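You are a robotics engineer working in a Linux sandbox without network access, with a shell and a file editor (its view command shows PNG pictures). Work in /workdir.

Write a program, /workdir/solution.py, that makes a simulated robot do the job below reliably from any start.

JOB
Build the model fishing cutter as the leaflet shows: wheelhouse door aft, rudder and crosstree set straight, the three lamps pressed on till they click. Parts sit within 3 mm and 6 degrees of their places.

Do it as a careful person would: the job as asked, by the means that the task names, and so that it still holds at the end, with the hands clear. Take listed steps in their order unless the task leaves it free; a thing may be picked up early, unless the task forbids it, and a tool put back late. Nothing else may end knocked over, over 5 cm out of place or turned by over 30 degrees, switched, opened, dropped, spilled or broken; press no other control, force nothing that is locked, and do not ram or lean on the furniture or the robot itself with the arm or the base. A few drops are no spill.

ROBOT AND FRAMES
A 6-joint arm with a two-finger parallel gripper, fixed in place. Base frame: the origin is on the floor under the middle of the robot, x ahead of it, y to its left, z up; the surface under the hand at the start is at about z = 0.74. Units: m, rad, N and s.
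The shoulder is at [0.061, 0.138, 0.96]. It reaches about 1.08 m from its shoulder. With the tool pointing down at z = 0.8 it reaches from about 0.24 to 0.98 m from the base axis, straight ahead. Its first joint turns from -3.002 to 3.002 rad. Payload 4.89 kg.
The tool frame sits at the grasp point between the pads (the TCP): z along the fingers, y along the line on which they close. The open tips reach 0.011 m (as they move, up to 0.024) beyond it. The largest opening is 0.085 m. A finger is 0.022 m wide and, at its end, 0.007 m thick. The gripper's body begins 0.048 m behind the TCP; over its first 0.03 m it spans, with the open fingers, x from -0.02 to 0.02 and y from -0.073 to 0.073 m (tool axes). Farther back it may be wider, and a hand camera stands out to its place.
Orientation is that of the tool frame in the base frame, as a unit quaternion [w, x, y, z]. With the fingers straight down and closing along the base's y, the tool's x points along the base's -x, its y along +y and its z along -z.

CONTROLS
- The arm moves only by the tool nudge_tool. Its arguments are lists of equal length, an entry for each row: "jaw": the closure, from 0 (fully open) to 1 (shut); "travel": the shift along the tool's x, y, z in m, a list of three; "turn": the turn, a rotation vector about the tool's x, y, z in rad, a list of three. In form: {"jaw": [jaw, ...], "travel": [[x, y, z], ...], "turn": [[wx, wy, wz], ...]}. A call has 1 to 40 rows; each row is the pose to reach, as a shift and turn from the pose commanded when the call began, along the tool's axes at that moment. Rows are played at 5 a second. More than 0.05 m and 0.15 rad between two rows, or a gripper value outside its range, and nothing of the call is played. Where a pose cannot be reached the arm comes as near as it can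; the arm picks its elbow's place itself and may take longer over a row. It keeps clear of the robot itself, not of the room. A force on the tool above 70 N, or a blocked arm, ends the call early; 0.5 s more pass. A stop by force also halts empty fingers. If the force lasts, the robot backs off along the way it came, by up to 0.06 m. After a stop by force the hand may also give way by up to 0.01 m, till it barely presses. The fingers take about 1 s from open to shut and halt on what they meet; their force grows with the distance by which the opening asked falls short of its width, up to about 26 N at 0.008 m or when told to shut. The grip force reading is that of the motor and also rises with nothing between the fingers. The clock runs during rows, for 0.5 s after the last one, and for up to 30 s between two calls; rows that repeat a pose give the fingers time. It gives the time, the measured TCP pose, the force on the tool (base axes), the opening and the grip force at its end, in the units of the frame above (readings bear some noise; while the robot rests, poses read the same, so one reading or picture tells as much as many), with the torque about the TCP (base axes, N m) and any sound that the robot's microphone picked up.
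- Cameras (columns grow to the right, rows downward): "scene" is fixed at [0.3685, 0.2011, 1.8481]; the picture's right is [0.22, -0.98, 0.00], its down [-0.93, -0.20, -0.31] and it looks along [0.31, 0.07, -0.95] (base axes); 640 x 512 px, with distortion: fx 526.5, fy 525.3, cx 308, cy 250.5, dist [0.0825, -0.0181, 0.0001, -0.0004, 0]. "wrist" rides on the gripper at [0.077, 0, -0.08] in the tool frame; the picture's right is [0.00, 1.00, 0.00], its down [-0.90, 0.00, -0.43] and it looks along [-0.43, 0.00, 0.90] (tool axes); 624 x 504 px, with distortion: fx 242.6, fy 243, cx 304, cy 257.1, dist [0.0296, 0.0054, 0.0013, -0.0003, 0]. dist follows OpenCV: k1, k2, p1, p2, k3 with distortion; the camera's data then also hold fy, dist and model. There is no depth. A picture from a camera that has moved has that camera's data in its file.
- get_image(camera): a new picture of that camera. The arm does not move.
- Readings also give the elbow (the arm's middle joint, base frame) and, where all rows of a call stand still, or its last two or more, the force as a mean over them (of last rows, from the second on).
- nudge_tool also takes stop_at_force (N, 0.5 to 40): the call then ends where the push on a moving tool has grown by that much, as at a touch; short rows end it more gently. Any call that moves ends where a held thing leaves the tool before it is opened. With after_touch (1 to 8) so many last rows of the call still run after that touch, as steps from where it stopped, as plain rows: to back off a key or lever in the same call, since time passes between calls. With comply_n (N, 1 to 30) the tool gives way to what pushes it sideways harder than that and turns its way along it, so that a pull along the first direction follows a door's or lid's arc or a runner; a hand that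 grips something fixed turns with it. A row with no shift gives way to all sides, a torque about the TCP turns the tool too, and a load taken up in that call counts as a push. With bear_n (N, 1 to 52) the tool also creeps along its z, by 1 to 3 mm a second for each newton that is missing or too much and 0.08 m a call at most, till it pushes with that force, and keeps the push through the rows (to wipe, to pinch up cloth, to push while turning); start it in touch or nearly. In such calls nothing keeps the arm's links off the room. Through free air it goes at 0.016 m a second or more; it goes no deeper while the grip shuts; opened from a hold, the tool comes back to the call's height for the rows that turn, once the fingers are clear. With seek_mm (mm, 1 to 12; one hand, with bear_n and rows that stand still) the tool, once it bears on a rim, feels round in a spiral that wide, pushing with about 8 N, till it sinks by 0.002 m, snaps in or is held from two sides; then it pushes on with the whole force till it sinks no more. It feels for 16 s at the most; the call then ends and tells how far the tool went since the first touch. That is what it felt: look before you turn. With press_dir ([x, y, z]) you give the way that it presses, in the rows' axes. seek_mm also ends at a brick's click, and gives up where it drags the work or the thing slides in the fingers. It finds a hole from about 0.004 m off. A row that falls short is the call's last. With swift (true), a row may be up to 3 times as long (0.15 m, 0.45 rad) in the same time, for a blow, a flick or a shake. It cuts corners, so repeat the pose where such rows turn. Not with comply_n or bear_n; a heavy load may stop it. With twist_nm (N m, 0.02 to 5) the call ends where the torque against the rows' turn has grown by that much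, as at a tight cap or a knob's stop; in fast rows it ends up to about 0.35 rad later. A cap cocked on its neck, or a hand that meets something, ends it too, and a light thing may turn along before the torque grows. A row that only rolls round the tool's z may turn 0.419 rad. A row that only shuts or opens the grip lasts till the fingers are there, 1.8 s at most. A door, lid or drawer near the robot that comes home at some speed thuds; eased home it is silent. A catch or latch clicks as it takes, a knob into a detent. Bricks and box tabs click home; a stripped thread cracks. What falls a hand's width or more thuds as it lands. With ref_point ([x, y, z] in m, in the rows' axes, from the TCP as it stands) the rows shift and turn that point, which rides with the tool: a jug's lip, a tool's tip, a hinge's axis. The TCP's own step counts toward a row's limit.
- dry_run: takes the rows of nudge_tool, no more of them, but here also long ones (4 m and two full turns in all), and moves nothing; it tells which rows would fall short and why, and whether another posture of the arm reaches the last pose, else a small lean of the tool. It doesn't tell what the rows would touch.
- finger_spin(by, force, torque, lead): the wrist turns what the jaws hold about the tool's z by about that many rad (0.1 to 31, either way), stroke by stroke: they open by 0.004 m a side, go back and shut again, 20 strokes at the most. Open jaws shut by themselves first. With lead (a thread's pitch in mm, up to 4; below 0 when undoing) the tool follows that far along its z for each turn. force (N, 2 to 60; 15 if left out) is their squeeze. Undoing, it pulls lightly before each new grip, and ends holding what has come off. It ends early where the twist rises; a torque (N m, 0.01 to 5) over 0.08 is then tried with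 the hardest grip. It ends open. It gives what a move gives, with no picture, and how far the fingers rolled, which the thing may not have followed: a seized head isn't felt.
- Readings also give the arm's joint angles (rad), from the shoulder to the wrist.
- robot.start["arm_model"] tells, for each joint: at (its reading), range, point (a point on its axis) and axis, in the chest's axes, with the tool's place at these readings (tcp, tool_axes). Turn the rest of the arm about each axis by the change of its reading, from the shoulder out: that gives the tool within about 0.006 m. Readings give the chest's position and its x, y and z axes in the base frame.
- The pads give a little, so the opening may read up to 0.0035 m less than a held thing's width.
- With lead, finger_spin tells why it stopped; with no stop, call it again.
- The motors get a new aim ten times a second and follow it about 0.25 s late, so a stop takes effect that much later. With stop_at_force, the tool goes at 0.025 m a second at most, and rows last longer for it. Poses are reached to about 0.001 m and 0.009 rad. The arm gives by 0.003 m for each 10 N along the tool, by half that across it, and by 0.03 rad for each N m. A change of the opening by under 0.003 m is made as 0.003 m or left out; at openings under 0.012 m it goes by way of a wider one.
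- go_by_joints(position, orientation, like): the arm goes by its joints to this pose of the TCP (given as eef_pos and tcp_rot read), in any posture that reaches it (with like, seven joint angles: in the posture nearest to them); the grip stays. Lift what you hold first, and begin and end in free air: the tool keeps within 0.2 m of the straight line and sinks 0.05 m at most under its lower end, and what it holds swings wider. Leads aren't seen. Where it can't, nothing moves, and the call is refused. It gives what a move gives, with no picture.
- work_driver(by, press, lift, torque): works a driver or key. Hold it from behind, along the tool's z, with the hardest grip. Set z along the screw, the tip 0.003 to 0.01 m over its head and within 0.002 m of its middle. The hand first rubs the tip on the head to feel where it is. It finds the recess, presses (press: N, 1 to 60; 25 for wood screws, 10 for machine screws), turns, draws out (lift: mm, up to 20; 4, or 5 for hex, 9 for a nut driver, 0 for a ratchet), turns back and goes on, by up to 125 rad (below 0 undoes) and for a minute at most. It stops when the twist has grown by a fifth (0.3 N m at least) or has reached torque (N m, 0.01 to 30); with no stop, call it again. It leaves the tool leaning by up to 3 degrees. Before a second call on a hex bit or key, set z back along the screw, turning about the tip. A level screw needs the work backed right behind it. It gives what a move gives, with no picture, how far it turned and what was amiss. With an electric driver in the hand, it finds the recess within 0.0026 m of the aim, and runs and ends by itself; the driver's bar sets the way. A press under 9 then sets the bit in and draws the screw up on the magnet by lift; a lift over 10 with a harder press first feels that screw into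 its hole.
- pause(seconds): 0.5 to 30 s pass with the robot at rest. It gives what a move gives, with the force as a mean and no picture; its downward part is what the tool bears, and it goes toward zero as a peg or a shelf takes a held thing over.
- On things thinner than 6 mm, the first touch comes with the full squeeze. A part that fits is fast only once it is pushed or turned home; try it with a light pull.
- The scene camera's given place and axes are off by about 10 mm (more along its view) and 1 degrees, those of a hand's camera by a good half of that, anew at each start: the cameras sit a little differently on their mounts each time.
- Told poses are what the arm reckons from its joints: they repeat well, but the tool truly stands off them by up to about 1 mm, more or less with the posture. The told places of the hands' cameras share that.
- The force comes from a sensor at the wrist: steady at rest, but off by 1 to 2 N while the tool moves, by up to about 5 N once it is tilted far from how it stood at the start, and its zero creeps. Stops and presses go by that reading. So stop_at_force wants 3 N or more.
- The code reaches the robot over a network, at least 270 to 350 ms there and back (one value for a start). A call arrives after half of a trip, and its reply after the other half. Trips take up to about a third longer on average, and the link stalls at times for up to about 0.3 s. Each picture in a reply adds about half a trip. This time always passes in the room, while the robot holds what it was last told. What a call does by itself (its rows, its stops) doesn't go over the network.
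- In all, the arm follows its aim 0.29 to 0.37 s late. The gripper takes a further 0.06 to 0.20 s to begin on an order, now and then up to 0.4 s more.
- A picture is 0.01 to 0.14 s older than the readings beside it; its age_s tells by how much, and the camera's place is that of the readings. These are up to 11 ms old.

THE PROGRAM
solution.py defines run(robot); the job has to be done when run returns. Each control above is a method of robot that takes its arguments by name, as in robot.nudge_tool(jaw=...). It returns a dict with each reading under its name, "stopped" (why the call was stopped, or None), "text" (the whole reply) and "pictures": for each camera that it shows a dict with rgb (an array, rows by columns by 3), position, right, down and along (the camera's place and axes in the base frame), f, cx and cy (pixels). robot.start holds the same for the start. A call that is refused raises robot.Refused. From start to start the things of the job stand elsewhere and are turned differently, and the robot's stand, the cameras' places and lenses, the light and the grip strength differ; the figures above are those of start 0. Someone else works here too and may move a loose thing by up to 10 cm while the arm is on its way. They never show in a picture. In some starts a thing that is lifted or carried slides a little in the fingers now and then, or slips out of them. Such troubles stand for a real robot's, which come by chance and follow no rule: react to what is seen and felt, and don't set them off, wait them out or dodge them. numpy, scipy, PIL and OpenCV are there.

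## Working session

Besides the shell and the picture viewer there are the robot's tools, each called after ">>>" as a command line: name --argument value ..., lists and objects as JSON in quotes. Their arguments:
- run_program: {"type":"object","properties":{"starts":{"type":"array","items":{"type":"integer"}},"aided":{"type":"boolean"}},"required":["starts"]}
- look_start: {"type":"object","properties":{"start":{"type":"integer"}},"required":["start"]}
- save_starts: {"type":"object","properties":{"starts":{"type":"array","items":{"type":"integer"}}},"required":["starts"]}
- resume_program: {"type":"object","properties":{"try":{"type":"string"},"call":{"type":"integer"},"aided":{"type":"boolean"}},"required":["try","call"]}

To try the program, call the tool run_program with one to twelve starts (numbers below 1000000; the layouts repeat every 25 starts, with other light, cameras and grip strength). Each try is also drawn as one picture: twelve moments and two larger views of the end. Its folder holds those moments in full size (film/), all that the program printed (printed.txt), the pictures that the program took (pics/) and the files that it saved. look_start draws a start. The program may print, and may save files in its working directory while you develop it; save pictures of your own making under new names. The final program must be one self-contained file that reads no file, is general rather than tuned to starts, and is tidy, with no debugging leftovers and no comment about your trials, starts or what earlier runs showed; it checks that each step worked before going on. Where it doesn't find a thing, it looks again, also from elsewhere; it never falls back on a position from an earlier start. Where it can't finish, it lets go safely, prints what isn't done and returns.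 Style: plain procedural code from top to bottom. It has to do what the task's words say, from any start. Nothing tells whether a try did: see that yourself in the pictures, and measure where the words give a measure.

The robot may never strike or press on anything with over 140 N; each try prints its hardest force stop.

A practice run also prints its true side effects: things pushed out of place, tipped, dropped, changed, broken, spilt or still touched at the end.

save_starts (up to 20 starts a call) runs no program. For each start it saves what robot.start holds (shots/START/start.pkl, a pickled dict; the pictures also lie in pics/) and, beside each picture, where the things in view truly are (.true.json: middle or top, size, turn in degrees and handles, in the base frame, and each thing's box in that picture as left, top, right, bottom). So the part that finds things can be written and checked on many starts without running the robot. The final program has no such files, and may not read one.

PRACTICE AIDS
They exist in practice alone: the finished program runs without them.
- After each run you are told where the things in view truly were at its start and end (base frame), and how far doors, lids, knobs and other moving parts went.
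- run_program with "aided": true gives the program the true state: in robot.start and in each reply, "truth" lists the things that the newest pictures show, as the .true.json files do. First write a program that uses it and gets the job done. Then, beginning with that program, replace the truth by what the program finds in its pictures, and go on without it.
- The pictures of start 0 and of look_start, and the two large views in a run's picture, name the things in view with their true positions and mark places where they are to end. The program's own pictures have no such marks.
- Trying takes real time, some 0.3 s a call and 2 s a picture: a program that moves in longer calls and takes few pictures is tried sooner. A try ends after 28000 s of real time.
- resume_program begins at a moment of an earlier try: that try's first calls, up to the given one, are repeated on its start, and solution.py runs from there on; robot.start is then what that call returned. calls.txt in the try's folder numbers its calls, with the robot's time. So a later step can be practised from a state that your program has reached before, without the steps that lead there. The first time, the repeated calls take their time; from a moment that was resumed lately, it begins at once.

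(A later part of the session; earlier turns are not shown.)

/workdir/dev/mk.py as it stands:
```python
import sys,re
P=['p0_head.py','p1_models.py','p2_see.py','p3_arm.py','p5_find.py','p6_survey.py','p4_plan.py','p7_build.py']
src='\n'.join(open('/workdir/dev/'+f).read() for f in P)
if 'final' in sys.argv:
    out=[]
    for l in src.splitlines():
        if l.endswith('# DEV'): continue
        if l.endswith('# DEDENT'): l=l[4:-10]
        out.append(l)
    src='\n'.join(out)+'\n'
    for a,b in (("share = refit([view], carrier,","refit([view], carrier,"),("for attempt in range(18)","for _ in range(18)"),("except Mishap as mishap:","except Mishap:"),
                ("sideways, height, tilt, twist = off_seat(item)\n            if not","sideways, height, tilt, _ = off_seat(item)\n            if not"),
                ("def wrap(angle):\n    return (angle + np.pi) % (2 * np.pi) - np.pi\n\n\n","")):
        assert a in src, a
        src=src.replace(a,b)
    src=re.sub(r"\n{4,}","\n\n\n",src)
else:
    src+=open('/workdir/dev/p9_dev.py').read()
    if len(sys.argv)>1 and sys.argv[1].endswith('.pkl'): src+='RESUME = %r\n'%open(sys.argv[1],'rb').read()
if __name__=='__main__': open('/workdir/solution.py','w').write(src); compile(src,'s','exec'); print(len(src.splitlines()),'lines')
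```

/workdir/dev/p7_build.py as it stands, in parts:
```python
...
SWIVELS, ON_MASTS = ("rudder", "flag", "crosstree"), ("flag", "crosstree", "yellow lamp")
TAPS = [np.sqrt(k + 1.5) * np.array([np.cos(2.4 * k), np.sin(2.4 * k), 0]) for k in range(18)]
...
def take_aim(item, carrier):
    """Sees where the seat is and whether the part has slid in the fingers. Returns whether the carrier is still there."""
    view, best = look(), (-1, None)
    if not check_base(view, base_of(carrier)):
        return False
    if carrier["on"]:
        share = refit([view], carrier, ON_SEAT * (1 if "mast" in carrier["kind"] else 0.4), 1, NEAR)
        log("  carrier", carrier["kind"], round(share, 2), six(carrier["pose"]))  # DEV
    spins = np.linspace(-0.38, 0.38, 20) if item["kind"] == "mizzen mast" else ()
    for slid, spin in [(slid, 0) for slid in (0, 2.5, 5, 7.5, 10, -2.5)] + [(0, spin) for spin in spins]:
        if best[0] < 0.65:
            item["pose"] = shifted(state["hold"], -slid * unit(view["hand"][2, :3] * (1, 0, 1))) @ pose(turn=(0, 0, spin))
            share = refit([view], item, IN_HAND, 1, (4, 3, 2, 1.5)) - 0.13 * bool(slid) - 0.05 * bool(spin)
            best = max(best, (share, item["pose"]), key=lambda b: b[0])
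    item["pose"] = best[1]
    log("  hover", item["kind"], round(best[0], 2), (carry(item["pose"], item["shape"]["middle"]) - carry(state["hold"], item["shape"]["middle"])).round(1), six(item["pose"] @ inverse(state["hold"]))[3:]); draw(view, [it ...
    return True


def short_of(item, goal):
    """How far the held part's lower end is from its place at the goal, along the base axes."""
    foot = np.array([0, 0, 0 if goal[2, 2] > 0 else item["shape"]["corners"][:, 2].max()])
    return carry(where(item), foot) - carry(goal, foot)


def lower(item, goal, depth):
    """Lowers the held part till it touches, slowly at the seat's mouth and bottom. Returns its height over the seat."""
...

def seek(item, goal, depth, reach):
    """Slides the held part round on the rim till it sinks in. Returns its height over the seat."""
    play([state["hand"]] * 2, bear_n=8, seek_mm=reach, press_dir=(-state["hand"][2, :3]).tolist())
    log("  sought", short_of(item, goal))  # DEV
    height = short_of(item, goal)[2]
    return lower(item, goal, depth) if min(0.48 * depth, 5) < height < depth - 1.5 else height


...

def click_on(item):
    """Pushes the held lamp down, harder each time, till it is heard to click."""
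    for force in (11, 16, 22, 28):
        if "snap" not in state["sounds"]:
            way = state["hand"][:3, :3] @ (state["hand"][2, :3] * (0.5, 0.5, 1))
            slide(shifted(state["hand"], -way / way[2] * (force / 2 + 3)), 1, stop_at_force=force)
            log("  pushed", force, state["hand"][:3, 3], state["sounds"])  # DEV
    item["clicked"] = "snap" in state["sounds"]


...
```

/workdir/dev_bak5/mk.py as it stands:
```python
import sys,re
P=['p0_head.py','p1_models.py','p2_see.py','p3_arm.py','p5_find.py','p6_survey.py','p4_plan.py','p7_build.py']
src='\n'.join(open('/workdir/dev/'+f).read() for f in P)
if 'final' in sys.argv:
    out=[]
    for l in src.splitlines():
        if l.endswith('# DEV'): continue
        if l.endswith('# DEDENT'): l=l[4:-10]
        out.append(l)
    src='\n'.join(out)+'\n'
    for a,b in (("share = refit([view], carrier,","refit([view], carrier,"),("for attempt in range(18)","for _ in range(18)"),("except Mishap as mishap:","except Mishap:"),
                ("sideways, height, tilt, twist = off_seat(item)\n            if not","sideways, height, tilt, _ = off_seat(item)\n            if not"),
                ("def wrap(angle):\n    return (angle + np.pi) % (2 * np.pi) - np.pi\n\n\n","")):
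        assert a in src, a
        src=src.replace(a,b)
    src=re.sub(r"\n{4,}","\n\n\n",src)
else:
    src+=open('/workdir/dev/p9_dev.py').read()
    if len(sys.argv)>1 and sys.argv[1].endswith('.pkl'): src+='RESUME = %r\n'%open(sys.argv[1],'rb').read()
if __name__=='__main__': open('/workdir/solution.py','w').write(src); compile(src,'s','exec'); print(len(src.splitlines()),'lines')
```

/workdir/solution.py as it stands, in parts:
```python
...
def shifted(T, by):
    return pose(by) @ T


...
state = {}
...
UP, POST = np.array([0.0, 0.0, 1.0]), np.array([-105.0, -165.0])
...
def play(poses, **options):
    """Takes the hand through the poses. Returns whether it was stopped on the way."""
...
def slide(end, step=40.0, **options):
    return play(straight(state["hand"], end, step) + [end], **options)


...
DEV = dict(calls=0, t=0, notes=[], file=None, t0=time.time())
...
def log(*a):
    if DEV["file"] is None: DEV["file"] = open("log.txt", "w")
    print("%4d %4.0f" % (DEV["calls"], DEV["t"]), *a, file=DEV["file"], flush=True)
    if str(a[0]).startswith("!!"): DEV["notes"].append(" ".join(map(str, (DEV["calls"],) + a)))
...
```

View /workdir/v/a.png

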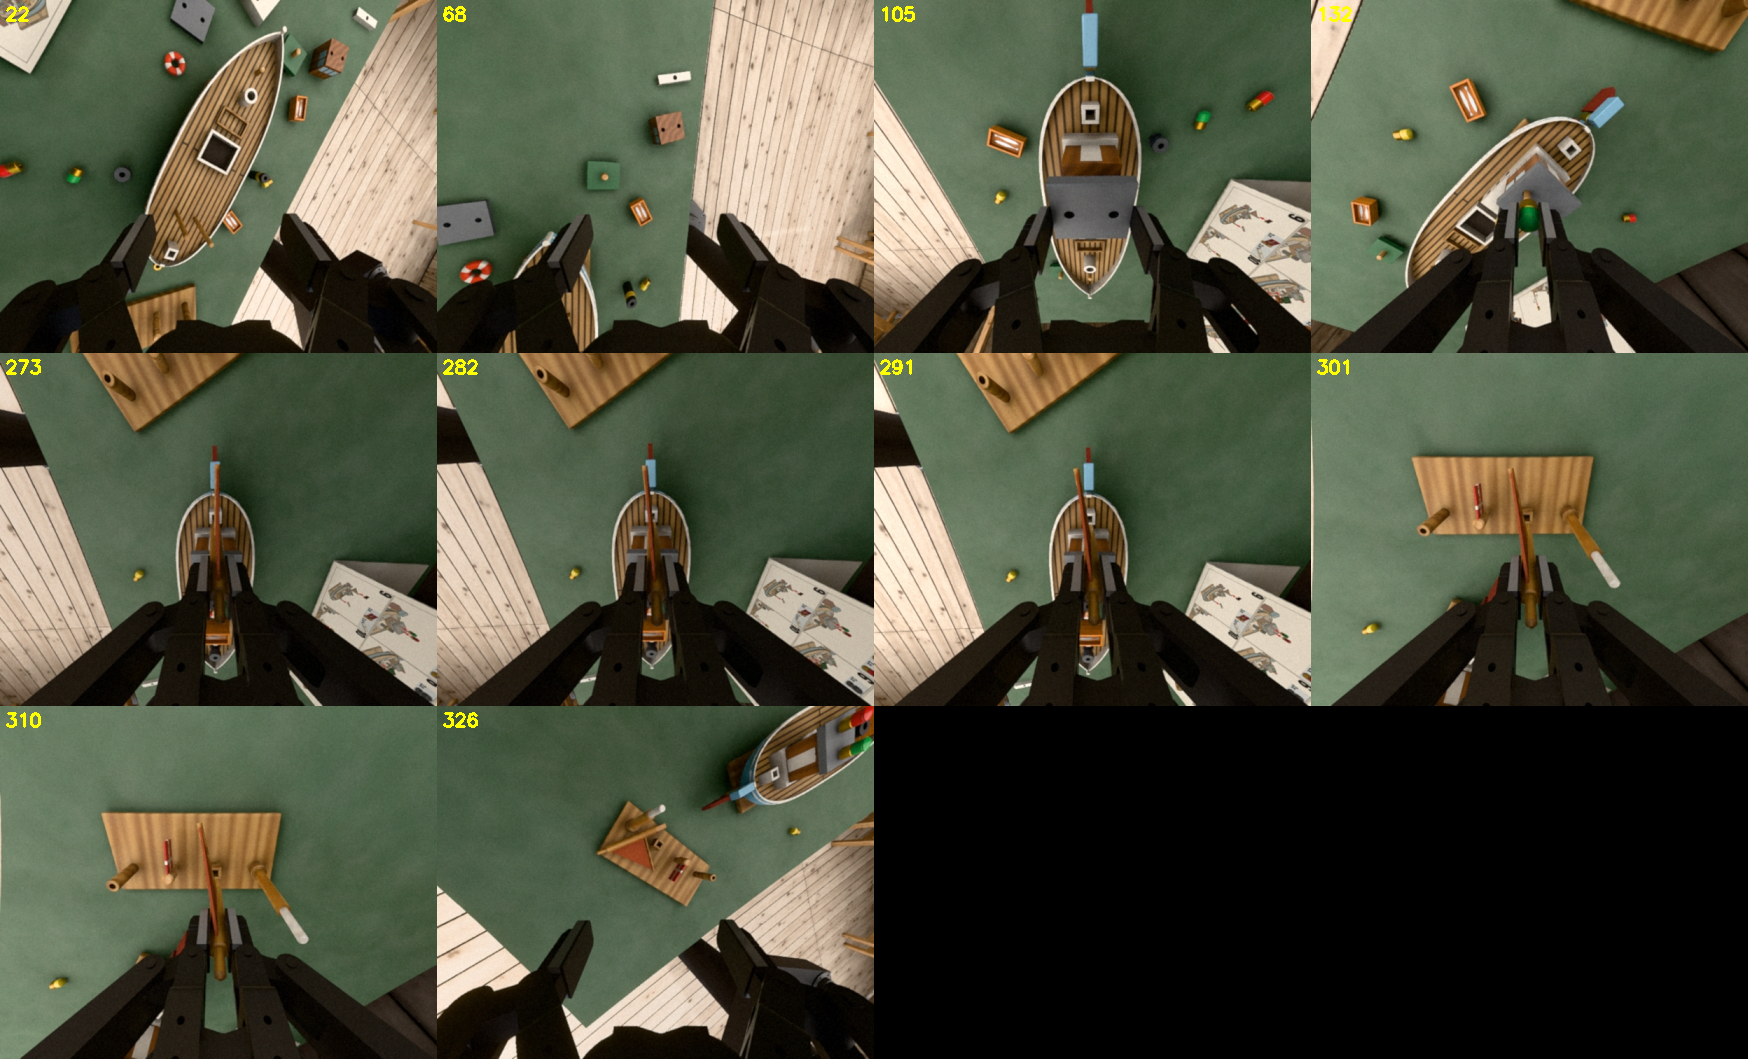

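```bash
cd /workdir/dev; cat > e81.py <<'E'
import re
s=open('p7_build.py').read()
a=s.index('def seek(item'); b=s.index('def click_on(item')
s=s[:a]+'''def tap(item, goal, depth, asides, rim):
    """Lowers the held part, and lifts it and tries a little aside as long as it stops above the rim. Returns its height."""
    height = lower(item, goal, depth)
    for aside in asides:
        if height > rim:
            slide(shifted(state["hand"], UP * max(3.5, depth + 2 - height)), 2)
            height = lower(item, shifted(goal, aside), depth)
    return height


def seek(item, goal, depth, reach):
    """Slides the held part round on the rim till it sinks in. Returns its height over the seat."""
    play([state["hand"]] * 2, bear_n=8, seek_mm=reach, press_dir=(-state["hand"][2, :3]).tolist())
    log("  sought", short_of(item, goal))  # DEV
    height = short_of(item, goal)[2]
    return lower(item, goal, depth) if min(0.48 * depth, 5) < height < depth - 1.5 else height


def find_way_in(item, goal, depth):
    """Lowers the part into its seat, feeling for the way in if it lands on the rim. Returns whether it went in."""
    # A mast sways along with what slides on its tip, so there the way in is found by taps.
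    on_mast = item["kind"] in ON_MASTS
    height = tap(item, goal, depth, TAPS if on_mast else (), depth - 3)
    for reach in (2, 4):
        if height > min(0.48 * depth, 5) and not (on_mast and height > depth - 3):
            height = seek(item, goal, depth, reach)
    return -7 < height < 0.48 * depth


def step_mizzen(item, goal, depth):
    """Finds the way in for the mizzen's square foot, which has little play. Returns whether it went in."""
    # Sliding on the rim turns the round shaft in the fingers and drives it up in them, so taps come first.
    touch = tap(item, goal, depth, [0.3 * aside for aside in TAPS] + [np.zeros(3)], depth / 2)
    height = seek(item, goal, depth, 2) if touch > 5 else touch
    if height > depth / 2:
        item["pose"] = state["hold"] = shifted(item["pose"], (touch - height) * state["hand"][2, :3])
    return -7 < height < depth / 2


'''+s[b:]
s=s.replace('''"""Sees where the seat is and whether the part has slid in the fingers. Returns whether the carrier is still there."""''','''"""Sees where the seat is and how the part now sits in the fingers. Returns whether the carrier is still there."""''')
open('p7_build.py','w').write(s)
E
python e81.py; python mk.py final; python tidy.py; cp ../solution.py final_v4.py; diff final_v3.py final_v4.py
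```

```text
1901 lines
unused run
dups []
undefined set()
maxlen 139 False ['        print(f"Could not draw back: {error}.")', '    print(f"Not done ({reason}): {\', \'.join(not_right(names))}." if not_right(names) else "The cutter is built.")']
# ---------------------------------------------------------------- poses
# ---------------------------------------------------------------- shapes made of convex solids
# ---------------------------------------------------------------- the kit: x forward, y to port, z up from a part's foot
# The leaflet's order: part, what carries it, its place on that, and how far it slides onto its pin or into its socket.
# ---------------------------------------------------------------- what a camera should see
# ---------------------------------------------------------------- the arm: reach, room and motion
# ---------------------------------------------------------------- finding things by their colours
# ---------------------------------------------------------------- looking over the table
# ---------------------------------------------------------------- how each part may be held
# ---------------------------------------------------------------- making room
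# The boat is held by the hatch's coaming, by the casing or by the mizzen's socket.
# ---------------------------------------------------------------- taking and fitting one part
# A lamp that has clicked sits fast in its place: a pull on it would lift the boat.
# Its cloth is so thin that the tips have to go right down to the table.
# A mast sways along with what slides on its tip, so there the way in is found by taps.
# Sliding on the rim turns the round shaft in the fingers and drives it up in them, so taps come first.
# ---------------------------------------------------------------- the job
# The side lamps pin what is under them. A box hardly shows under another, and it is right if that one is.
# The mizzen's boom bars the way to the rudder, so all that is below the masts is checked before they go up.
1545c1545
<     """Sees where the seat is and whether the part has slid in the fingers. Returns whether the carrier is still there."""
---
>     """Sees where the seat is and how the part now sits in the fingers. Returns whether the carrier is still there."""
1551c1551,1552
<     for slid in (0, 2.5, 5, 7.5, 10, -2.5):
---
>     spins = np.linspace(-0.38, 0.38, 20) if item["kind"] == "mizzen mast" else ()
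>     for slid, spin in [(slid, 0) for slid in (0, 2.5, 5, 7.5, 10, -2.5)] + [(0, spin) for spin in spins]:
1553,1554c1554,1556
<             item["pose"] = shifted(state["hold"], -slid * unit(view["hand"][2, :3] * (1, 0, 1)))
<             best = max(best, (refit([view], item, IN_HAND, 1, (4, 3, 2, 1.5)) - 0.13 * bool(slid), item["pose"]), key=lambda b: b[0])
---
>             item["pose"] = shifted(state["hold"], -slid * unit(view["hand"][2, :3] * (1, 0, 1))) @ pose(turn=(0, 0, spin))
>             share = refit([view], item, IN_HAND, 1, (4, 3, 2, 1.5)) - 0.13 * bool(slid) - 0.05 * bool(spin)
>             best = max(best, (share, item["pose"]), key=lambda b: b[0])
1575a1578,1594
> def tap(item, goal, depth, asides, rim):
>     """Lowers the held part, and lifts it and tries a little aside as long as it stops above the rim. Returns its height."""
>     height = lower(item, goal, depth)
>     for aside in asides:
>         if height > rim:
>             slide(shifted(state["hand"], UP * max(3.5, depth + 2 - height)), 2)
>             height = lower(item, shifted(goal, aside), depth)
>     return height
> 
> 
> def seek(item, goal, depth, reach):
>     """Slides the held part round on the rim till it sinks in. Returns its height over the seat."""
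>     play([state["hand"]] * 2, bear_n=8, seek_mm=reach, press_dir=(-state["hand"][2, :3]).tolist())
>     height = short_of(item, goal)[2]
>     return lower(item, goal, depth) if min(0.48 * depth, 5) < height < depth - 1.5 else height
> 
> 
1578,1583c1597,1599
<     enough, height = min(0.48 * depth, 5), lower(item, goal, depth)
<     # A mast sways along with what slides on its tip, so there the part is lifted and tried a little aside.
<     for aside in TAPS if item["kind"] in ON_MASTS else ():
<         if height > depth - 3:
<             slide(shifted(state["hand"], UP * 3.5), 2)
<             height = lower(item, shifted(goal, aside), depth)
---
>     # A mast sways along with what slides on its tip, so there the way in is found by taps.
>     on_mast = item["kind"] in ON_MASTS
>     height = tap(item, goal, depth, TAPS if on_mast else (), depth - 3)
1585,1589c1601,1602
<         if height > enough and not (item["kind"] in ON_MASTS and height > depth - 3):
<             play([state["hand"]] * 2, bear_n=8, seek_mm=reach, press_dir=(-state["hand"][2, :3]).tolist())
<             height = short_of(item, goal)[2]
<             if enough < height < depth - 1.5:
<                 height = lower(item, goal, depth)
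---
>         if height > min(0.48 * depth, 5) and not (on_mast and height > depth - 3):
>             height = seek(item, goal, depth, reach)
1592a1606,1615
> def step_mizzen(item, goal, depth):
>     """Finds the way in for the mizzen's square foot, which has little play. Returns whether it went in."""
>     # Sliding on the rim turns the round shaft in the fingers and drives it up in them, so taps come first.
>     touch = tap(item, goal, depth, [0.3 * aside for aside in TAPS] + [np.zeros(3)], depth / 2)
>     height = seek(item, goal, depth, 2) if touch > 5 else touch
>     if height > depth / 2:
>         item["pose"] = state["hold"] = shifted(item["pose"], (touch - height) * state["hand"][2, :3])
>     return -7 < height < depth / 2
> 
> 
1612c1635
<     if not find_way_in(item, goal, depth):
---
>     if not (step_mizzen if item["kind"] == "mizzen mast" else find_way_in)(item, goal, depth):
```

>>> run_program --starts '[100,101,102,103,104,107,109,111,113,118,120,124]'

```text
start 100: the program ran to its end; ended at 1104 s after 370 calls; force stops 0; side effects: none; picture: runs/035_start100/film.png
truly, at the start (base frame, m): cutter hull middle [0.755, 0.38, 0.821], turned 176.0 degrees; engine casing middle [0.637, 0.015, 0.76], turned -71.0 degrees; wheelhouse middle [0.496, -0.161, 0.76], turned -70.0 degrees; wheelhouse roof middle [0.481, 0.147, 0.744], turned -123.0 degrees; funnel middle [0.718, 0.127, 0.764], turned 99.0 degrees; fish hatch middle [0.603, 0.249, 0.755], turned -98.0 degrees; lifebuoy middle [0.557, 0.495, 0.745], turned 173.0 degrees; fish box middle [0.683, 0.224, 0.751], turned 9.0 degrees; fish box middle [0.74, -0.069, 0.751], turned -19.0 degrees; capstan middle [0.459, 0.483, 0.752], turned -68.0 degrees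; main mast middle [0.72, 0.582, 0.822], turned -117.0 degrees; crosstree middle [0.465, -0.065, 0.744], turned -79.0 degrees; mizzen mast middle [0.684, 0.638, 0.82], turned -117.0 degrees; danish flag middle [0.627, 0.649, 0.782], turned -117.0 degrees; rudder middle [0.577, 0.677, 0.792], turned -117.0 degrees; red side lamp middle [0.637, 0.503, 0.747], turned -118.0 degrees
truly, at the end (base frame, m): cutter hull middle [0.708, 0.359, 0.821], turned 172.0 degrees; engine casing middle [0.788, 0.348, 0.842], turned 175.0 degrees; wheelhouse middle [0.808, 0.345, 0.862], turned 174.0 degrees; wheelhouse roof middle [0.808, 0.346, 0.886], turned 172.0 degrees; funnel middle [0.757, 0.351, 0.866], turned 115.0 degrees; fish hatch middle [0.702, 0.361, 0.842], turned 172.0 degrees; lifebuoy middle [0.703, 0.36, 0.848], turned 158.0 degrees; fish box middle [0.653, 0.367, 0.835], turned -8.0 degrees; fish box middle [0.654, 0.367, 0.853], turned -8.0 degrees; capstan middle [0.569, 0.378, 0.834], turned -89.0 degrees; main mast middle [0.613, 0.372, 0.892], turned -127.0 degrees; crosstree middle [0.612, 0.372, 0.931], turned -7.0 degrees; mizzen mast middle [0.894, 0.334, 0.89], turned 172.0 degrees; danish flag middle [0.883, 0.336, 0.957], turned 171.0 degrees; rudder middle [0.919, 0.331, 0.798], turned 173.0 degrees; red side lamp middle [0.806, 0.33, 0.904], turned -140.0 degrees
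The cutter is built.

start 101: the program ran to its end; ended at 1549 s after 492 calls; force stops 0; side effects: none; picture: runs/035_start101/film.png
truly, at the start (base frame, m): cutter hull middle [0.538, -0.611, 0.821], turned -136.0 degrees; engine casing middle [0.688, -0.801, 0.76], turned -137.0 degrees; wheelhouse middle [0.464, -0.412, 0.76], turned 175.0 degrees; wheelhouse roof middle [0.406, -0.951, 0.744], turned 130.0 degrees; funnel middle [0.554, -0.737, 0.764], turned -44.0 degrees; fish hatch middle [0.355, -0.815, 0.755], turned 22.0 degrees; lifebuoy middle [0.525, -0.35, 0.745], turned -47.0 degrees; fish box middle [0.344, -0.589, 0.751], turned -28.0 degrees; fish box middle [0.125, -0.806, 0.751], turned 79.0 degrees; capstan middle [0.176, -0.669, 0.752], turned 60.0 degrees; main mast middle [0.727, -0.375, 0.822], turned -142.0 degrees; crosstree middle [0.212, -1.006, 0.744], turned 126.0 degrees; mizzen mast middle [0.719, -0.309, 0.82], turned -142.0 degrees; danish flag middle [0.673, -0.274, 0.782], turned -142.0 degrees; rudder middle [0.64, -0.228, 0.792], turned -142.0 degrees; red side lamp middle [0.404, -0.487, 0.747], turned 149.0 degrees
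truly, at the end (base frame, m): cutter hull middle [0.538, -0.611, 0.821], turned -136.0 degrees; engine casing middle [0.596, -0.555, 0.842], turned -136.0 degrees; wheelhouse middle [0.611, -0.541, 0.862], turned -137.0 degrees; wheelhouse roof middle [0.61, -0.541, 0.886], turned 44.0 degrees; funnel middle [0.573, -0.577, 0.866], turned -83.0 degrees; fish hatch middle [0.534, -0.615, 0.842], turned 44.0 degrees; lifebuoy middle [0.534, -0.614, 0.848], turned -91.0 degrees; fish box middle [0.498, -0.65, 0.835], turned -136.0 degrees; fish box middle [0.497, -0.65, 0.853], turned 44.0 degrees; capstan middle [0.438, -0.708, 0.834], turned 67.0 degrees; main mast middle [0.469, -0.678, 0.892], turned 179.0 degrees; crosstree middle [0.469, -0.678, 0.931], turned 44.0 degrees; mizzen mast middle [0.673, -0.481, 0.89], turned -136.0 degrees; danish flag middle [0.665, -0.488, 0.956], turned -135.0 degrees; rudder middle [0.691, -0.463, 0.798], turned -136.0 degrees; red side lamp middle [0.622, -0.552, 0.904], turned 99.0 degrees
The cutter is built.

start 102: the program ran to its end; ended at 1228 s after 372 calls; force stops 0; side effects: none; picture: runs/035_start102/film.png
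truly, at the start (base frame, m): cutter hull middle [0.477, -0.639, 0.821], turned -31.0 degrees; engine casing middle [0.089, -0.861, 0.76], turned 150.0 degrees; wheelhouse middle [0.229, -0.621, 0.76], turned 91.0 degrees; wheelhouse roof middle [0.281, -0.772, 0.744], turned 141.0 degrees; funnel middle [0.319, -0.688, 0.764], turned 54.0 degrees; fish hatch middle [0.133, -0.974, 0.755], turned -137.0 degrees; lifebuoy middle [0.495, -0.299, 0.745], turned 164.0 degrees; fish box middle [0.249, -0.903, 0.751], turned -126.0 degrees; fish box middle [0.267, -0.482, 0.751], turned -152.0 degrees; capstan middle [0.463, -0.855, 0.752], turned 0.0 degrees; main mast middle [0.719, -0.589, 0.822], turned -159.0 degrees; crosstree middle [0.192, -0.832, 0.744], turned -64.0 degrees; mizzen mast middle [0.73, -0.523, 0.82], turned -159.0 degrees; danish flag middle [0.695, -0.477, 0.782], turned -159.0 degrees; rudder middle [0.676, -0.423, 0.792], turned -159.0 degrees; red side lamp middle [0.552, -0.327, 0.747], turned -19.0 degrees
truly, at the end (base frame, m): cutter hull middle [0.477, -0.639, 0.821], turned -31.0 degrees; engine casing middle [0.408, -0.597, 0.842], turned -31.0 degrees; wheelhouse middle [0.39, -0.587, 0.862], turned -31.0 degrees; wheelhouse roof middle [0.391, -0.587, 0.886], turned 149.0 degrees; funnel middle [0.436, -0.614, 0.866], turned 79.0 degrees; fish hatch middle [0.482, -0.642, 0.842], turned 149.0 degrees; lifebuoy middle [0.482, -0.643, 0.848], turned 149.0 degrees; fish box middle [0.525, -0.668, 0.835], turned -31.0 degrees; fish box middle [0.525, -0.668, 0.853], turned 150.0 degrees; capstan middle [0.597, -0.712, 0.834], turned 5.0 degrees; main mast middle [0.56, -0.689, 0.892], turned -166.0 degrees; crosstree middle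 [0.56, -0.689, 0.931], turned -31.0 degrees; mizzen mast middle [0.316, -0.542, 0.89], turned -31.0 degrees; danish flag middle [0.326, -0.548, 0.957], turned -31.0 degrees; rudder middle [0.295, -0.529, 0.798], turned -32.0 degrees; red side lamp middle [0.399, -0.574, 0.904], turned 97.0 degrees
The cutter is built.

start 103: the program ran to its end; ended at 1149 s after 377 calls; force stops 0; side effects: none; picture: runs/035_start103/film.png
truly, at the start (base frame, m): cutter hull middle [0.47, -0.603, 0.821], turned -135.0 degrees; engine casing middle [0.265, -0.81, 0.76], turned -170.0 degrees; wheelhouse middle [0.298, -0.583, 0.76], turned -149.0 degrees; wheelhouse roof middle [0.172, -0.879, 0.744], turned 166.0 degrees; funnel middle [0.363, -0.531, 0.764], turned -1.0 degrees; fish hatch middle [0.063, -0.728, 0.755], turned -150.0 degrees; lifebuoy middle [0.326, -0.47, 0.745], turned -30.0 degrees; fish box middle [0.56, -0.774, 0.751], turned -99.0 degrees; fish box middle [0.338, -0.879, 0.751], turned -26.0 degrees; capstan middle [0.588, -0.707, 0.752], turned -26.0 degrees; main mast middle [0.773, -0.446, 0.822], turned -144.0 degrees; crosstree middle [0.136, -0.608, 0.744], turned 13.0 degrees; mizzen mast middle [0.767, -0.381, 0.82], turned -144.0 degrees; danish flag middle [0.722, -0.344, 0.782], turned -144.0 degrees; rudder middle [0.689, -0.297, 0.792], turned -144.0 degrees; red side lamp middle [0.533, -0.244, 0.747], turned -101.0 degrees
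truly, at the end (base frame, m): cutter hull middle [0.469, -0.603, 0.821], turned -135.0 degrees; engine casing middle [0.527, -0.546, 0.842], turned -134.0 degrees; wheelhouse middle [0.54, -0.532, 0.862], turned -134.0 degrees; wheelhouse roof middle [0.54, -0.531, 0.886], turned 45.0 degrees; funnel middle [0.505, -0.568, 0.866], turned -30.0 degrees; fish hatch middle [0.465, -0.607, 0.842], turned -135.0 degrees; lifebuoy middle [0.465, -0.607, 0.848], turned -46.0 degrees; fish box middle [0.43, -0.643, 0.835], turned -135.0 degrees; fish box middle [0.429, -0.643, 0.853], turned 45.0 degrees; capstan middle [0.37, -0.702, 0.834], turned -46.0 degrees; main mast middle [0.401, -0.671, 0.892], turned -178.0 degrees; crosstree middle [0.401, -0.671, 0.931], turned 45.0 degrees; mizzen mast middle [0.602, -0.47, 0.89], turned -135.0 degrees; rudder middle [0.619, -0.452, 0.798], turned -133.0 degrees; red side lamp middle [0.552, -0.543, 0.904], turned 105.0 degrees; green side lamp middle [0.529, -0.52, 0.904], turned 90.0 degrees
The cutter is built.

start 104: the program ran to its end; ended at 1298 s after 396 calls; force stops 0; side effects: none; picture: runs/035_start104/film.png
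truly, at the start (base frame, m): cutter hull middle [0.523, -0.58, 0.821], turned 29.0 degrees; engine casing middle [0.349, -0.833, 0.76], turned -29.0 degrees; wheelhouse middle [0.239, -0.772, 0.76], turned -165.0 degrees; wheelhouse roof middle [0.097, -0.851, 0.744], turned 171.0 degrees; funnel middle [0.55, -0.201, 0.764], turned 69.0 degrees; fish hatch middle [0.178, -0.572, 0.755], turned -52.0 degrees; lifebuoy middle [0.518, -0.374, 0.745], turned 133.0 degrees; fish box middle [0.412, -0.439, 0.751], turned 46.0 degrees; fish box middle [0.358, -0.526, 0.751], turned 140.0 degrees; capstan middle [0.389, -0.364, 0.752], turned 16.0 degrees; main mast middle [0.817, -0.35, 0.822], turned -135.0 degrees; crosstree middle [0.094, -0.695, 0.744], turned -131.0 degrees; mizzen mast middle [0.8, -0.285, 0.82], turned -135.0 degrees; danish flag middle [0.75, -0.257, 0.782], turned -135.0 degrees; rudder middle [0.711, -0.215, 0.792], turned -135.0 degrees; red side lamp middle [0.788, -0.178, 0.747], turned -63.0 degrees
truly, at the end (base frame, m): cutter hull middle [0.523, -0.579, 0.821], turned 28.0 degrees; engine casing middle [0.452, -0.618, 0.842], turned 28.0 degrees; wheelhouse middle [0.435, -0.628, 0.862], turned 28.0 degrees; wheelhouse roof middle [0.435, -0.628, 0.886], turned -151.0 degrees; funnel middle [0.48, -0.602, 0.866], turned -20.0 degrees; fish hatch middle [0.529, -0.576, 0.842], turned -152.0 degrees; lifebuoy middle [0.529, -0.576, 0.848], turned 162.0 degrees; fish box middle [0.572, -0.553, 0.853], turned -151.0 degrees; capstan middle [0.646, -0.512, 0.834], turned 7.0 degrees; main mast middle [0.607, -0.534, 0.892], turned -167.0 degrees; crosstree middle [0.608, -0.533, 0.931], turned 29.0 degrees; mizzen mast middle [0.358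, -0.669, 0.89], turned 28.0 degrees; danish flag middle [0.368, -0.663, 0.957], turned 29.0 degrees; rudder middle [0.336, -0.681, 0.798], turned 31.0 degrees; red side lamp middle [0.427, -0.613, 0.904], turned 69.0 degrees; green side lamp middle [0.442, -0.641, 0.904], turned -151.0 degrees
The cutter is built.

start 107: the program ran to its end; ended at 1199 s after 393 calls; force stops 0; side effects: none; picture: runs/035_start107/film.png
truly, at the start (base frame, m): cutter hull middle [0.445, -0.642, 0.821], turned -138.0 degrees; engine casing middle [0.314, -0.904, 0.76], turned 64.0 degrees; wheelhouse middle [0.228, -0.835, 0.76], turned -48.0 degrees; wheelhouse roof middle [0.145, -0.757, 0.744], turned -28.0 degrees; funnel middle [0.259, -0.554, 0.764], turned 94.0 degrees; fish hatch middle [-0.018, -0.896, 0.755], turned -149.0 degrees; lifebuoy middle [0.506, -0.767, 0.745], turned 125.0 degrees; fish box middle [0.053, -0.804, 0.751], turned -44.0 degrees; fish box middle [0.133, -0.864, 0.751], turned 15.0 degrees; capstan middle [0.393, -0.389, 0.752], turned -111.0 degrees; main mast middle [0.76, -0.51, 0.822], turned -136.0 degrees; crosstree middle [0.197, -0.944, 0.744], turned 100.0 degrees; mizzen mast middle [0.744, -0.445, 0.82], turned -136.0 degrees; danish flag middle [0.694, -0.416, 0.782], turned -136.0 degrees; rudder middle [0.655, -0.374, 0.792], turned -136.0 degrees; red side lamp middle [0.287, -0.464, 0.747], turned 27.0 degrees
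truly, at the end (base frame, m): cutter hull middle [0.445, -0.641, 0.821], turned -138.0 degrees; engine casing middle [0.505, -0.587, 0.842], turned -138.0 degrees; wheelhouse middle [0.52, -0.574, 0.862], turned -138.0 degrees; wheelhouse roof middle [0.52, -0.575, 0.886], turned -138.0 degrees; funnel middle [0.482, -0.608, 0.866], turned 75.0 degrees; fish hatch middle [0.441, -0.646, 0.842], turned 42.0 degrees; lifebuoy middle [0.442, -0.646, 0.848], turned 101.0 degrees; fish box middle [0.404, -0.678, 0.853], turned 42.0 degrees; fish box middle [0.404, -0.679, 0.835], turned 42.0 degrees; capstan middle [0.342, -0.736, 0.834], turned -138.0 degrees; main mast middle [0.374, -0.706, 0.892], turned -169.0 degrees; crosstree middle [0.375, -0.706, 0.931], turned 41.0 degrees; mizzen mast middle [0.584, -0.515, 0.89], turned -138.0 degrees; danish flag middle [0.576, -0.523, 0.956], turned -138.0 degrees; rudder middle [0.603, -0.499, 0.798], turned -138.0 degrees; green side lamp middle [0.509, -0.562, 0.904], turned -107.0 degrees
The cutter is built.

start 109: the program ran to its end; ended at 1121 s after 373 calls; force stops 0; side effects: none; picture: runs/035_start109/film.png
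truly, at the start (base frame, m): cutter hull middle [0.456, -0.619, 0.821], turned -135.0 degrees; engine casing middle [0.142, -0.818, 0.76], turned -153.0 degrees; wheelhouse middle [0.395, -0.854, 0.76], turned -71.0 degrees; wheelhouse roof middle [0.299, -0.894, 0.744], turned 132.0 degrees; funnel middle [0.331, -0.584, 0.764], turned -110.0 degrees; fish hatch middle [0.19, -0.905, 0.755], turned -47.0 degrees; lifebuoy middle [0.164, -0.608, 0.745], turned 146.0 degrees; fish box middle [0.103, -0.697, 0.751], turned 65.0 degrees; fish box middle [0.221, -0.741, 0.751], turned 75.0 degrees; capstan middle [0.511, -0.718, 0.752], turned -87.0 degrees; main mast middle [0.767, -0.406, 0.822], turned -146.0 degrees; crosstree middle [0.291, -0.789, 0.744], turned -155.0 degrees; mizzen mast middle [0.763, -0.34, 0.82], turned -146.0 degrees; danish flag middle [0.719, -0.302, 0.782], turned -146.0 degrees; rudder middle [0.689, -0.254, 0.792], turned -146.0 degrees; red side lamp middle [0.284, -0.563, 0.747], turned -160.0 degrees
truly, at the end (base frame, m): cutter hull middle [0.456, -0.619, 0.821], turned -135.0 degrees; engine casing middle [0.513, -0.562, 0.842], turned -135.0 degrees; wheelhouse middle [0.528, -0.548, 0.862], turned -135.0 degrees; wheelhouse roof middle [0.527, -0.547, 0.886], turned 45.0 degrees; funnel middle [0.491, -0.584, 0.866], turned -145.0 degrees; fish hatch middle [0.451, -0.624, 0.842], turned 45.0 degrees; lifebuoy middle [0.451, -0.625, 0.848], turned 150.0 degrees; fish box middle [0.417, -0.658, 0.853], turned 45.0 degrees; fish box middle [0.417, -0.659, 0.835], turned 45.0 degrees; capstan middle [0.356, -0.718, 0.834], turned -157.0 degrees; main mast middle [0.388, -0.687, 0.892], turned 180.0 degrees; crosstree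 middle [0.388, -0.687, 0.931], turned 45.0 degrees; mizzen mast middle [0.588, -0.486, 0.89], turned -135.0 degrees; danish flag middle [0.58, -0.494, 0.956], turned -135.0 degrees; rudder middle [0.606, -0.469, 0.798], turned -135.0 degrees; red side lamp middle [0.538, -0.559, 0.904], turned 105.0 degrees
The cutter is built.

start 111: the program ran to its end; ended at 1614 s after 539 calls; force stops 0; side effects: none; picture: runs/035_start111/film.png
truly, at the start (base frame, m): cutter hull middle [0.713, -0.132, 0.821], turned -90.0 degrees; engine casing middle [0.713, -0.476, 0.76], turned 34.0 degrees; wheelhouse middle [0.54, -0.253, 0.76], turned -28.0 degrees; wheelhouse roof middle [0.859, -0.339, 0.744], turned 68.0 degrees; funnel middle [0.48, -0.404, 0.764], turned -137.0 degrees; fish hatch middle [0.582, -0.351, 0.755], turned -123.0 degrees; lifebuoy middle [0.824, -0.074, 0.745], turned 170.0 degrees; fish box middle [0.568, -0.461, 0.751], turned 114.0 degrees; fish box middle [0.891, -0.129, 0.751], turned 158.0 degrees; capstan middle [0.558, 0.012, 0.752], turned -140.0 degrees; main mast middle [0.657, 0.21, 0.822], turned -73.0 degrees; crosstree middle [0.547, -0.592, 0.744], turned 161.0 degrees; mizzen mast middle [0.592, 0.226, 0.82], turned -73.0 degrees; danish flag middle [0.543, 0.195, 0.782], turned -73.0 degrees; rudder middle [0.488, 0.18, 0.792], turned -73.0 degrees; red side lamp middle [0.461, -0.293, 0.747], turned 27.0 degrees
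truly, at the end (base frame, m): cutter hull middle [0.712, -0.133, 0.821], turned -90.0 degrees; engine casing middle [0.712, -0.051, 0.842], turned -91.0 degrees; wheelhouse middle [0.713, -0.032, 0.862], turned -90.0 degrees; wheelhouse roof middle [0.712, -0.032, 0.886], turned 90.0 degrees; funnel middle [0.711, -0.083, 0.866], turned -144.0 degrees; fish hatch middle [0.712, -0.138, 0.842], turned -90.0 degrees; lifebuoy middle [0.712, -0.139, 0.848], turned 100.0 degrees; fish box middle [0.712, -0.189, 0.853], turned 90.0 degrees; fish box middle [0.711, -0.189, 0.835], turned 90.0 degrees; capstan middle [0.711, -0.273, 0.834], turned -156.0 degrees; main mast middle [0.711, -0.229, 0.892], turned -106.0 degrees; crosstree middle [0.71, -0.229, 0.931], turned 90.0 degrees; mizzen mast middle [0.713, 0.055, 0.89], turned -90.0 degrees; danish flag middle [0.713, 0.044, 0.956], turned -90.0 degrees; rudder middle [0.712, 0.08, 0.798], turned -88.0 degrees; red side lamp middle [0.728, -0.032, 0.904], turned 163.0 degrees
The cutter is built.

start 113: the program ran to its end; ended at 1196 s after 374 calls; force stops 0; side effects: none; picture: runs/035_start113/film.png
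truly, at the start (base frame, m): cutter hull middle [0.604, -0.51, 0.821], turned 144.0 degrees; engine casing middle [0.309, -0.772, 0.76], turned 161.0 degrees; wheelhouse middle [0.405, -0.856, 0.76], turned -41.0 degrees; wheelhouse roof middle [0.226, -0.501, 0.744], turned -103.0 degrees; funnel middle [0.532, -0.625, 0.764], turned 144.0 degrees; fish hatch middle [0.07, -0.849, 0.755], turned -58.0 degrees; lifebuoy middle [0.583, -0.692, 0.745], turned -16.0 degrees; fish box middle [0.217, -0.83, 0.751], turned 99.0 degrees; fish box middle [0.298, -0.65, 0.751], turned -137.0 degrees; capstan middle [0.398, -0.355, 0.752], turned 130.0 degrees; main mast middle [0.733, -0.3, 0.822], turned -139.0 degrees; crosstree middle [0.126, -0.622, 0.744], turned -19.0 degrees; mizzen mast middle [0.722, -0.234, 0.82], turned -139.0 degrees; danish flag middle [0.674, -0.202, 0.782], turned -139.0 degrees; rudder middle [0.638, -0.157, 0.792], turned -139.0 degrees; red side lamp middle [0.507, -0.264, 0.747], turned -104.0 degrees
truly, at the end (base frame, m): cutter hull middle [0.554, -0.492, 0.821], turned 160.0 degrees; engine casing middle [0.629, -0.52, 0.842], turned 161.0 degrees; wheelhouse middle [0.649, -0.526, 0.862], turned 161.0 degrees; wheelhouse roof middle [0.648, -0.526, 0.886], turned -20.0 degrees; funnel middle [0.599, -0.51, 0.866], turned 151.0 degrees; fish hatch middle [0.549, -0.49, 0.842], turned -20.0 degrees; lifebuoy middle [0.548, -0.49, 0.848], turned -7.0 degrees; fish box middle [0.5, -0.473, 0.853], turned 160.0 degrees; fish box middle [0.5, -0.473, 0.835], turned -20.0 degrees; capstan middle [0.422, -0.444, 0.834], turned 154.0 degrees; main mast middle [0.463, -0.459, 0.892], turned -170.0 degrees; crosstree middle [0.463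, -0.459, 0.931], turned -20.0 degrees; mizzen mast middle [0.731, -0.555, 0.89], turned 160.0 degrees; danish flag middle [0.72, -0.551, 0.956], turned 161.0 degrees; rudder middle [0.754, -0.564, 0.798], turned 158.0 degrees; red side lamp middle [0.644, -0.541, 0.904], turned -35.0 degrees
The cutter is built.

start 118: the program ran to its end; ended at 1327 s after 410 calls; force stops 0; side effects: none; picture: runs/035_start118/film.png
truly, at the start (base frame, m): cutter hull middle [0.308, -0.678, 0.821], turned -135.0 degrees; engine casing middle [0.134, -0.928, 0.76], turned -58.0 degrees; wheelhouse middle [-0.017, -0.786, 0.76], turned 65.0 degrees; wheelhouse roof middle [0.254, -0.898, 0.744], turned 51.0 degrees; funnel middle [0.205, -0.598, 0.764], turned -146.0 degrees; fish hatch middle [0.069, -0.811, 0.755], turned -137.0 degrees; lifebuoy middle [0.307, -0.835, 0.745], turned -160.0 degrees; fish box middle [0.069, -0.708, 0.751], turned -17.0 degrees; fish box middle [0.289, -0.522, 0.751], turned 20.0 degrees; capstan middle [0.448, -0.688, 0.752], turned -175.0 degrees; main mast middle [0.602, -0.432, 0.822], turned -106.0 degrees; crosstree middle [-0.153, -0.851, 0.744], turned -119.0 degrees; mizzen mast middle [0.557, -0.384, 0.82], turned -106.0 degrees; danish flag middle [0.499, -0.383, 0.782], turned -106.0 degrees; rudder middle [0.445, -0.366, 0.792], turned -106.0 degrees; red side lamp middle [0.574, -0.738, 0.747], turned 6.0 degrees
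truly, at the end (base frame, m): cutter hull middle [0.308, -0.678, 0.821], turned -135.0 degrees; engine casing middle [0.366, -0.621, 0.842], turned -135.0 degrees; wheelhouse middle [0.38, -0.607, 0.862], turned -135.0 degrees; wheelhouse roof middle [0.379, -0.607, 0.886], turned 45.0 degrees; funnel middle [0.343, -0.643, 0.866], turned -162.0 degrees; fish hatch middle [0.303, -0.682, 0.842], turned -135.0 degrees; lifebuoy middle [0.303, -0.682, 0.848], turned -151.0 degrees; fish box middle [0.269, -0.718, 0.853], turned 45.0 degrees; fish box middle [0.269, -0.718, 0.835], turned -135.0 degrees; capstan middle [0.209, -0.777, 0.834], turned 90.0 degrees; main mast middle [0.24, -0.746, 0.892], turned -150.0 degrees; crosstree middle [0.24, -0.746, 0.931], turned -135.0 degrees; mizzen mast middle [0.441, -0.546, 0.89], turned -135.0 degrees; danish flag middle [0.434, -0.555, 0.957], turned -136.0 degrees; rudder middle [0.458, -0.527, 0.798], turned -135.0 degrees; red side lamp middle [0.39, -0.618, 0.904], turned 132.0 degrees
The cutter is built.

start 120: the program ran to its end; ended at 1385 s after 427 calls; force stops 0; side effects: none; picture: runs/035_start120/film.png
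truly, at the start (base frame, m): cutter hull middle [0.569, -0.576, 0.821], turned -132.0 degrees; engine casing middle [0.368, -0.935, 0.76], turned 81.0 degrees; wheelhouse middle [0.332, -0.796, 0.76], turned -116.0 degrees; wheelhouse roof middle [0.529, -0.796, 0.744], turned 107.0 degrees; funnel middle [0.34, -0.513, 0.764], turned -128.0 degrees; fish hatch middle [0.2, -0.73, 0.755], turned 134.0 degrees; lifebuoy middle [0.669, -0.767, 0.745], turned 177.0 degrees; fish box middle [0.527, -0.362, 0.751], turned -85.0 degrees; fish box middle [0.173, -0.664, 0.751], turned 105.0 degrees; capstan middle [0.446, -0.359, 0.752], turned 168.0 degrees; main mast middle [0.823, -0.378, 0.822], turned -135.0 degrees; crosstree middle [0.221, -0.918, 0.744], turned -18.0 degrees; mizzen mast middle [0.807, -0.314, 0.82], turned -135.0 degrees; danish flag middle [0.757, -0.285, 0.782], turned -135.0 degrees; rudder middle [0.718, -0.243, 0.792], turned -135.0 degrees; red side lamp middle [0.44, -0.546, 0.747], turned 25.0 degrees
truly, at the end (base frame, m): cutter hull middle [0.507, -0.547, 0.821], turned -121.0 degrees; engine casing middle [0.549, -0.478, 0.842], turned -122.0 degrees; wheelhouse middle [0.559, -0.461, 0.862], turned -122.0 degrees; wheelhouse roof middle [0.559, -0.461, 0.886], turned 58.0 degrees; funnel middle [0.532, -0.505, 0.866], turned -142.0 degrees; fish hatch middle [0.503, -0.553, 0.842], turned 59.0 degrees; lifebuoy middle [0.503, -0.552, 0.848], turned 161.0 degrees; fish box middle [0.479, -0.595, 0.835], turned -121.0 degrees; fish box middle [0.48, -0.595, 0.853], turned 59.0 degrees; capstan middle [0.436, -0.668, 0.834], turned -166.0 degrees; main mast middle [0.458, -0.63, 0.892], turned -86.0 degrees; crosstree middle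 [0.458, -0.63, 0.931], turned 59.0 degrees; mizzen mast middle [0.604, -0.387, 0.89], turned -121.0 degrees; danish flag middle [0.599, -0.397, 0.956], turned -122.0 degrees; rudder middle [0.617, -0.365, 0.798], turned -121.0 degrees; red side lamp middle [0.573, -0.469, 0.904], turned 109.0 degrees
The cutter is built.

start 124: the program ran to its end; ended at 1094 s after 365 calls; force stops 0; side effects: none; picture: runs/035_start124/film.png
truly, at the start (base frame, m): cutter hull middle [0.491, -0.584, 0.821], turned -135.0 degrees; engine casing middle [0.318, -0.835, 0.76], turned 1.0 degrees; wheelhouse middle [0.616, -0.671, 0.76], turned 17.0 degrees; wheelhouse roof middle [0.135, -0.756, 0.744], turned -149.0 degrees; funnel middle [0.266, -0.636, 0.764], turned 111.0 degrees; fish hatch middle [0.286, -0.504, 0.755], turned 174.0 degrees; lifebuoy middle [0.564, -0.356, 0.745], turned -178.0 degrees; fish box middle [0.093, -0.661, 0.751], turned 41.0 degrees; fish box middle [0.17, -0.877, 0.751], turned 134.0 degrees; capstan middle [0.49, -0.768, 0.752], turned 166.0 degrees; main mast middle [0.769, -0.37, 0.822], turned -132.0 degrees; crosstree middle [0.243, -0.737, 0.744], turned -46.0 degrees; mizzen mast middle [0.75, -0.306, 0.82], turned -132.0 degrees; danish flag middle [0.698, -0.28, 0.782], turned -132.0 degrees; rudder middle [0.657, -0.24, 0.792], turned -132.0 degrees; red side lamp middle [0.49, -0.456, 0.747], turned -72.0 degrees
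truly, at the end (base frame, m): cutter hull middle [0.491, -0.584, 0.821], turned -135.0 degrees; engine casing middle [0.548, -0.527, 0.842], turned -135.0 degrees; wheelhouse middle [0.562, -0.513, 0.862], turned -135.0 degrees; wheelhouse roof middle [0.562, -0.512, 0.886], turned -135.0 degrees; funnel middle [0.526, -0.549, 0.866], turned 86.0 degrees; fish hatch middle [0.487, -0.588, 0.842], turned 45.0 degrees; lifebuoy middle [0.486, -0.588, 0.848], turned 134.0 degrees; fish box middle [0.452, -0.623, 0.853], turned 45.0 degrees; fish box middle [0.452, -0.623, 0.835], turned 45.0 degrees; capstan middle [0.391, -0.683, 0.834], turned 145.0 degrees; main mast middle [0.423, -0.652, 0.892], turned -164.0 degrees; crosstree middle [0.423, -0.652, 0.931], turned -135.0 degrees; mizzen mast middle [0.624, -0.451, 0.89], turned -135.0 degrees; danish flag middle [0.616, -0.459, 0.957], turned -135.0 degrees; rudder middle [0.642, -0.433, 0.798], turned -135.0 degrees; red side lamp middle [0.574, -0.524, 0.904], turned 123.0 degrees
The cutter is built.
```

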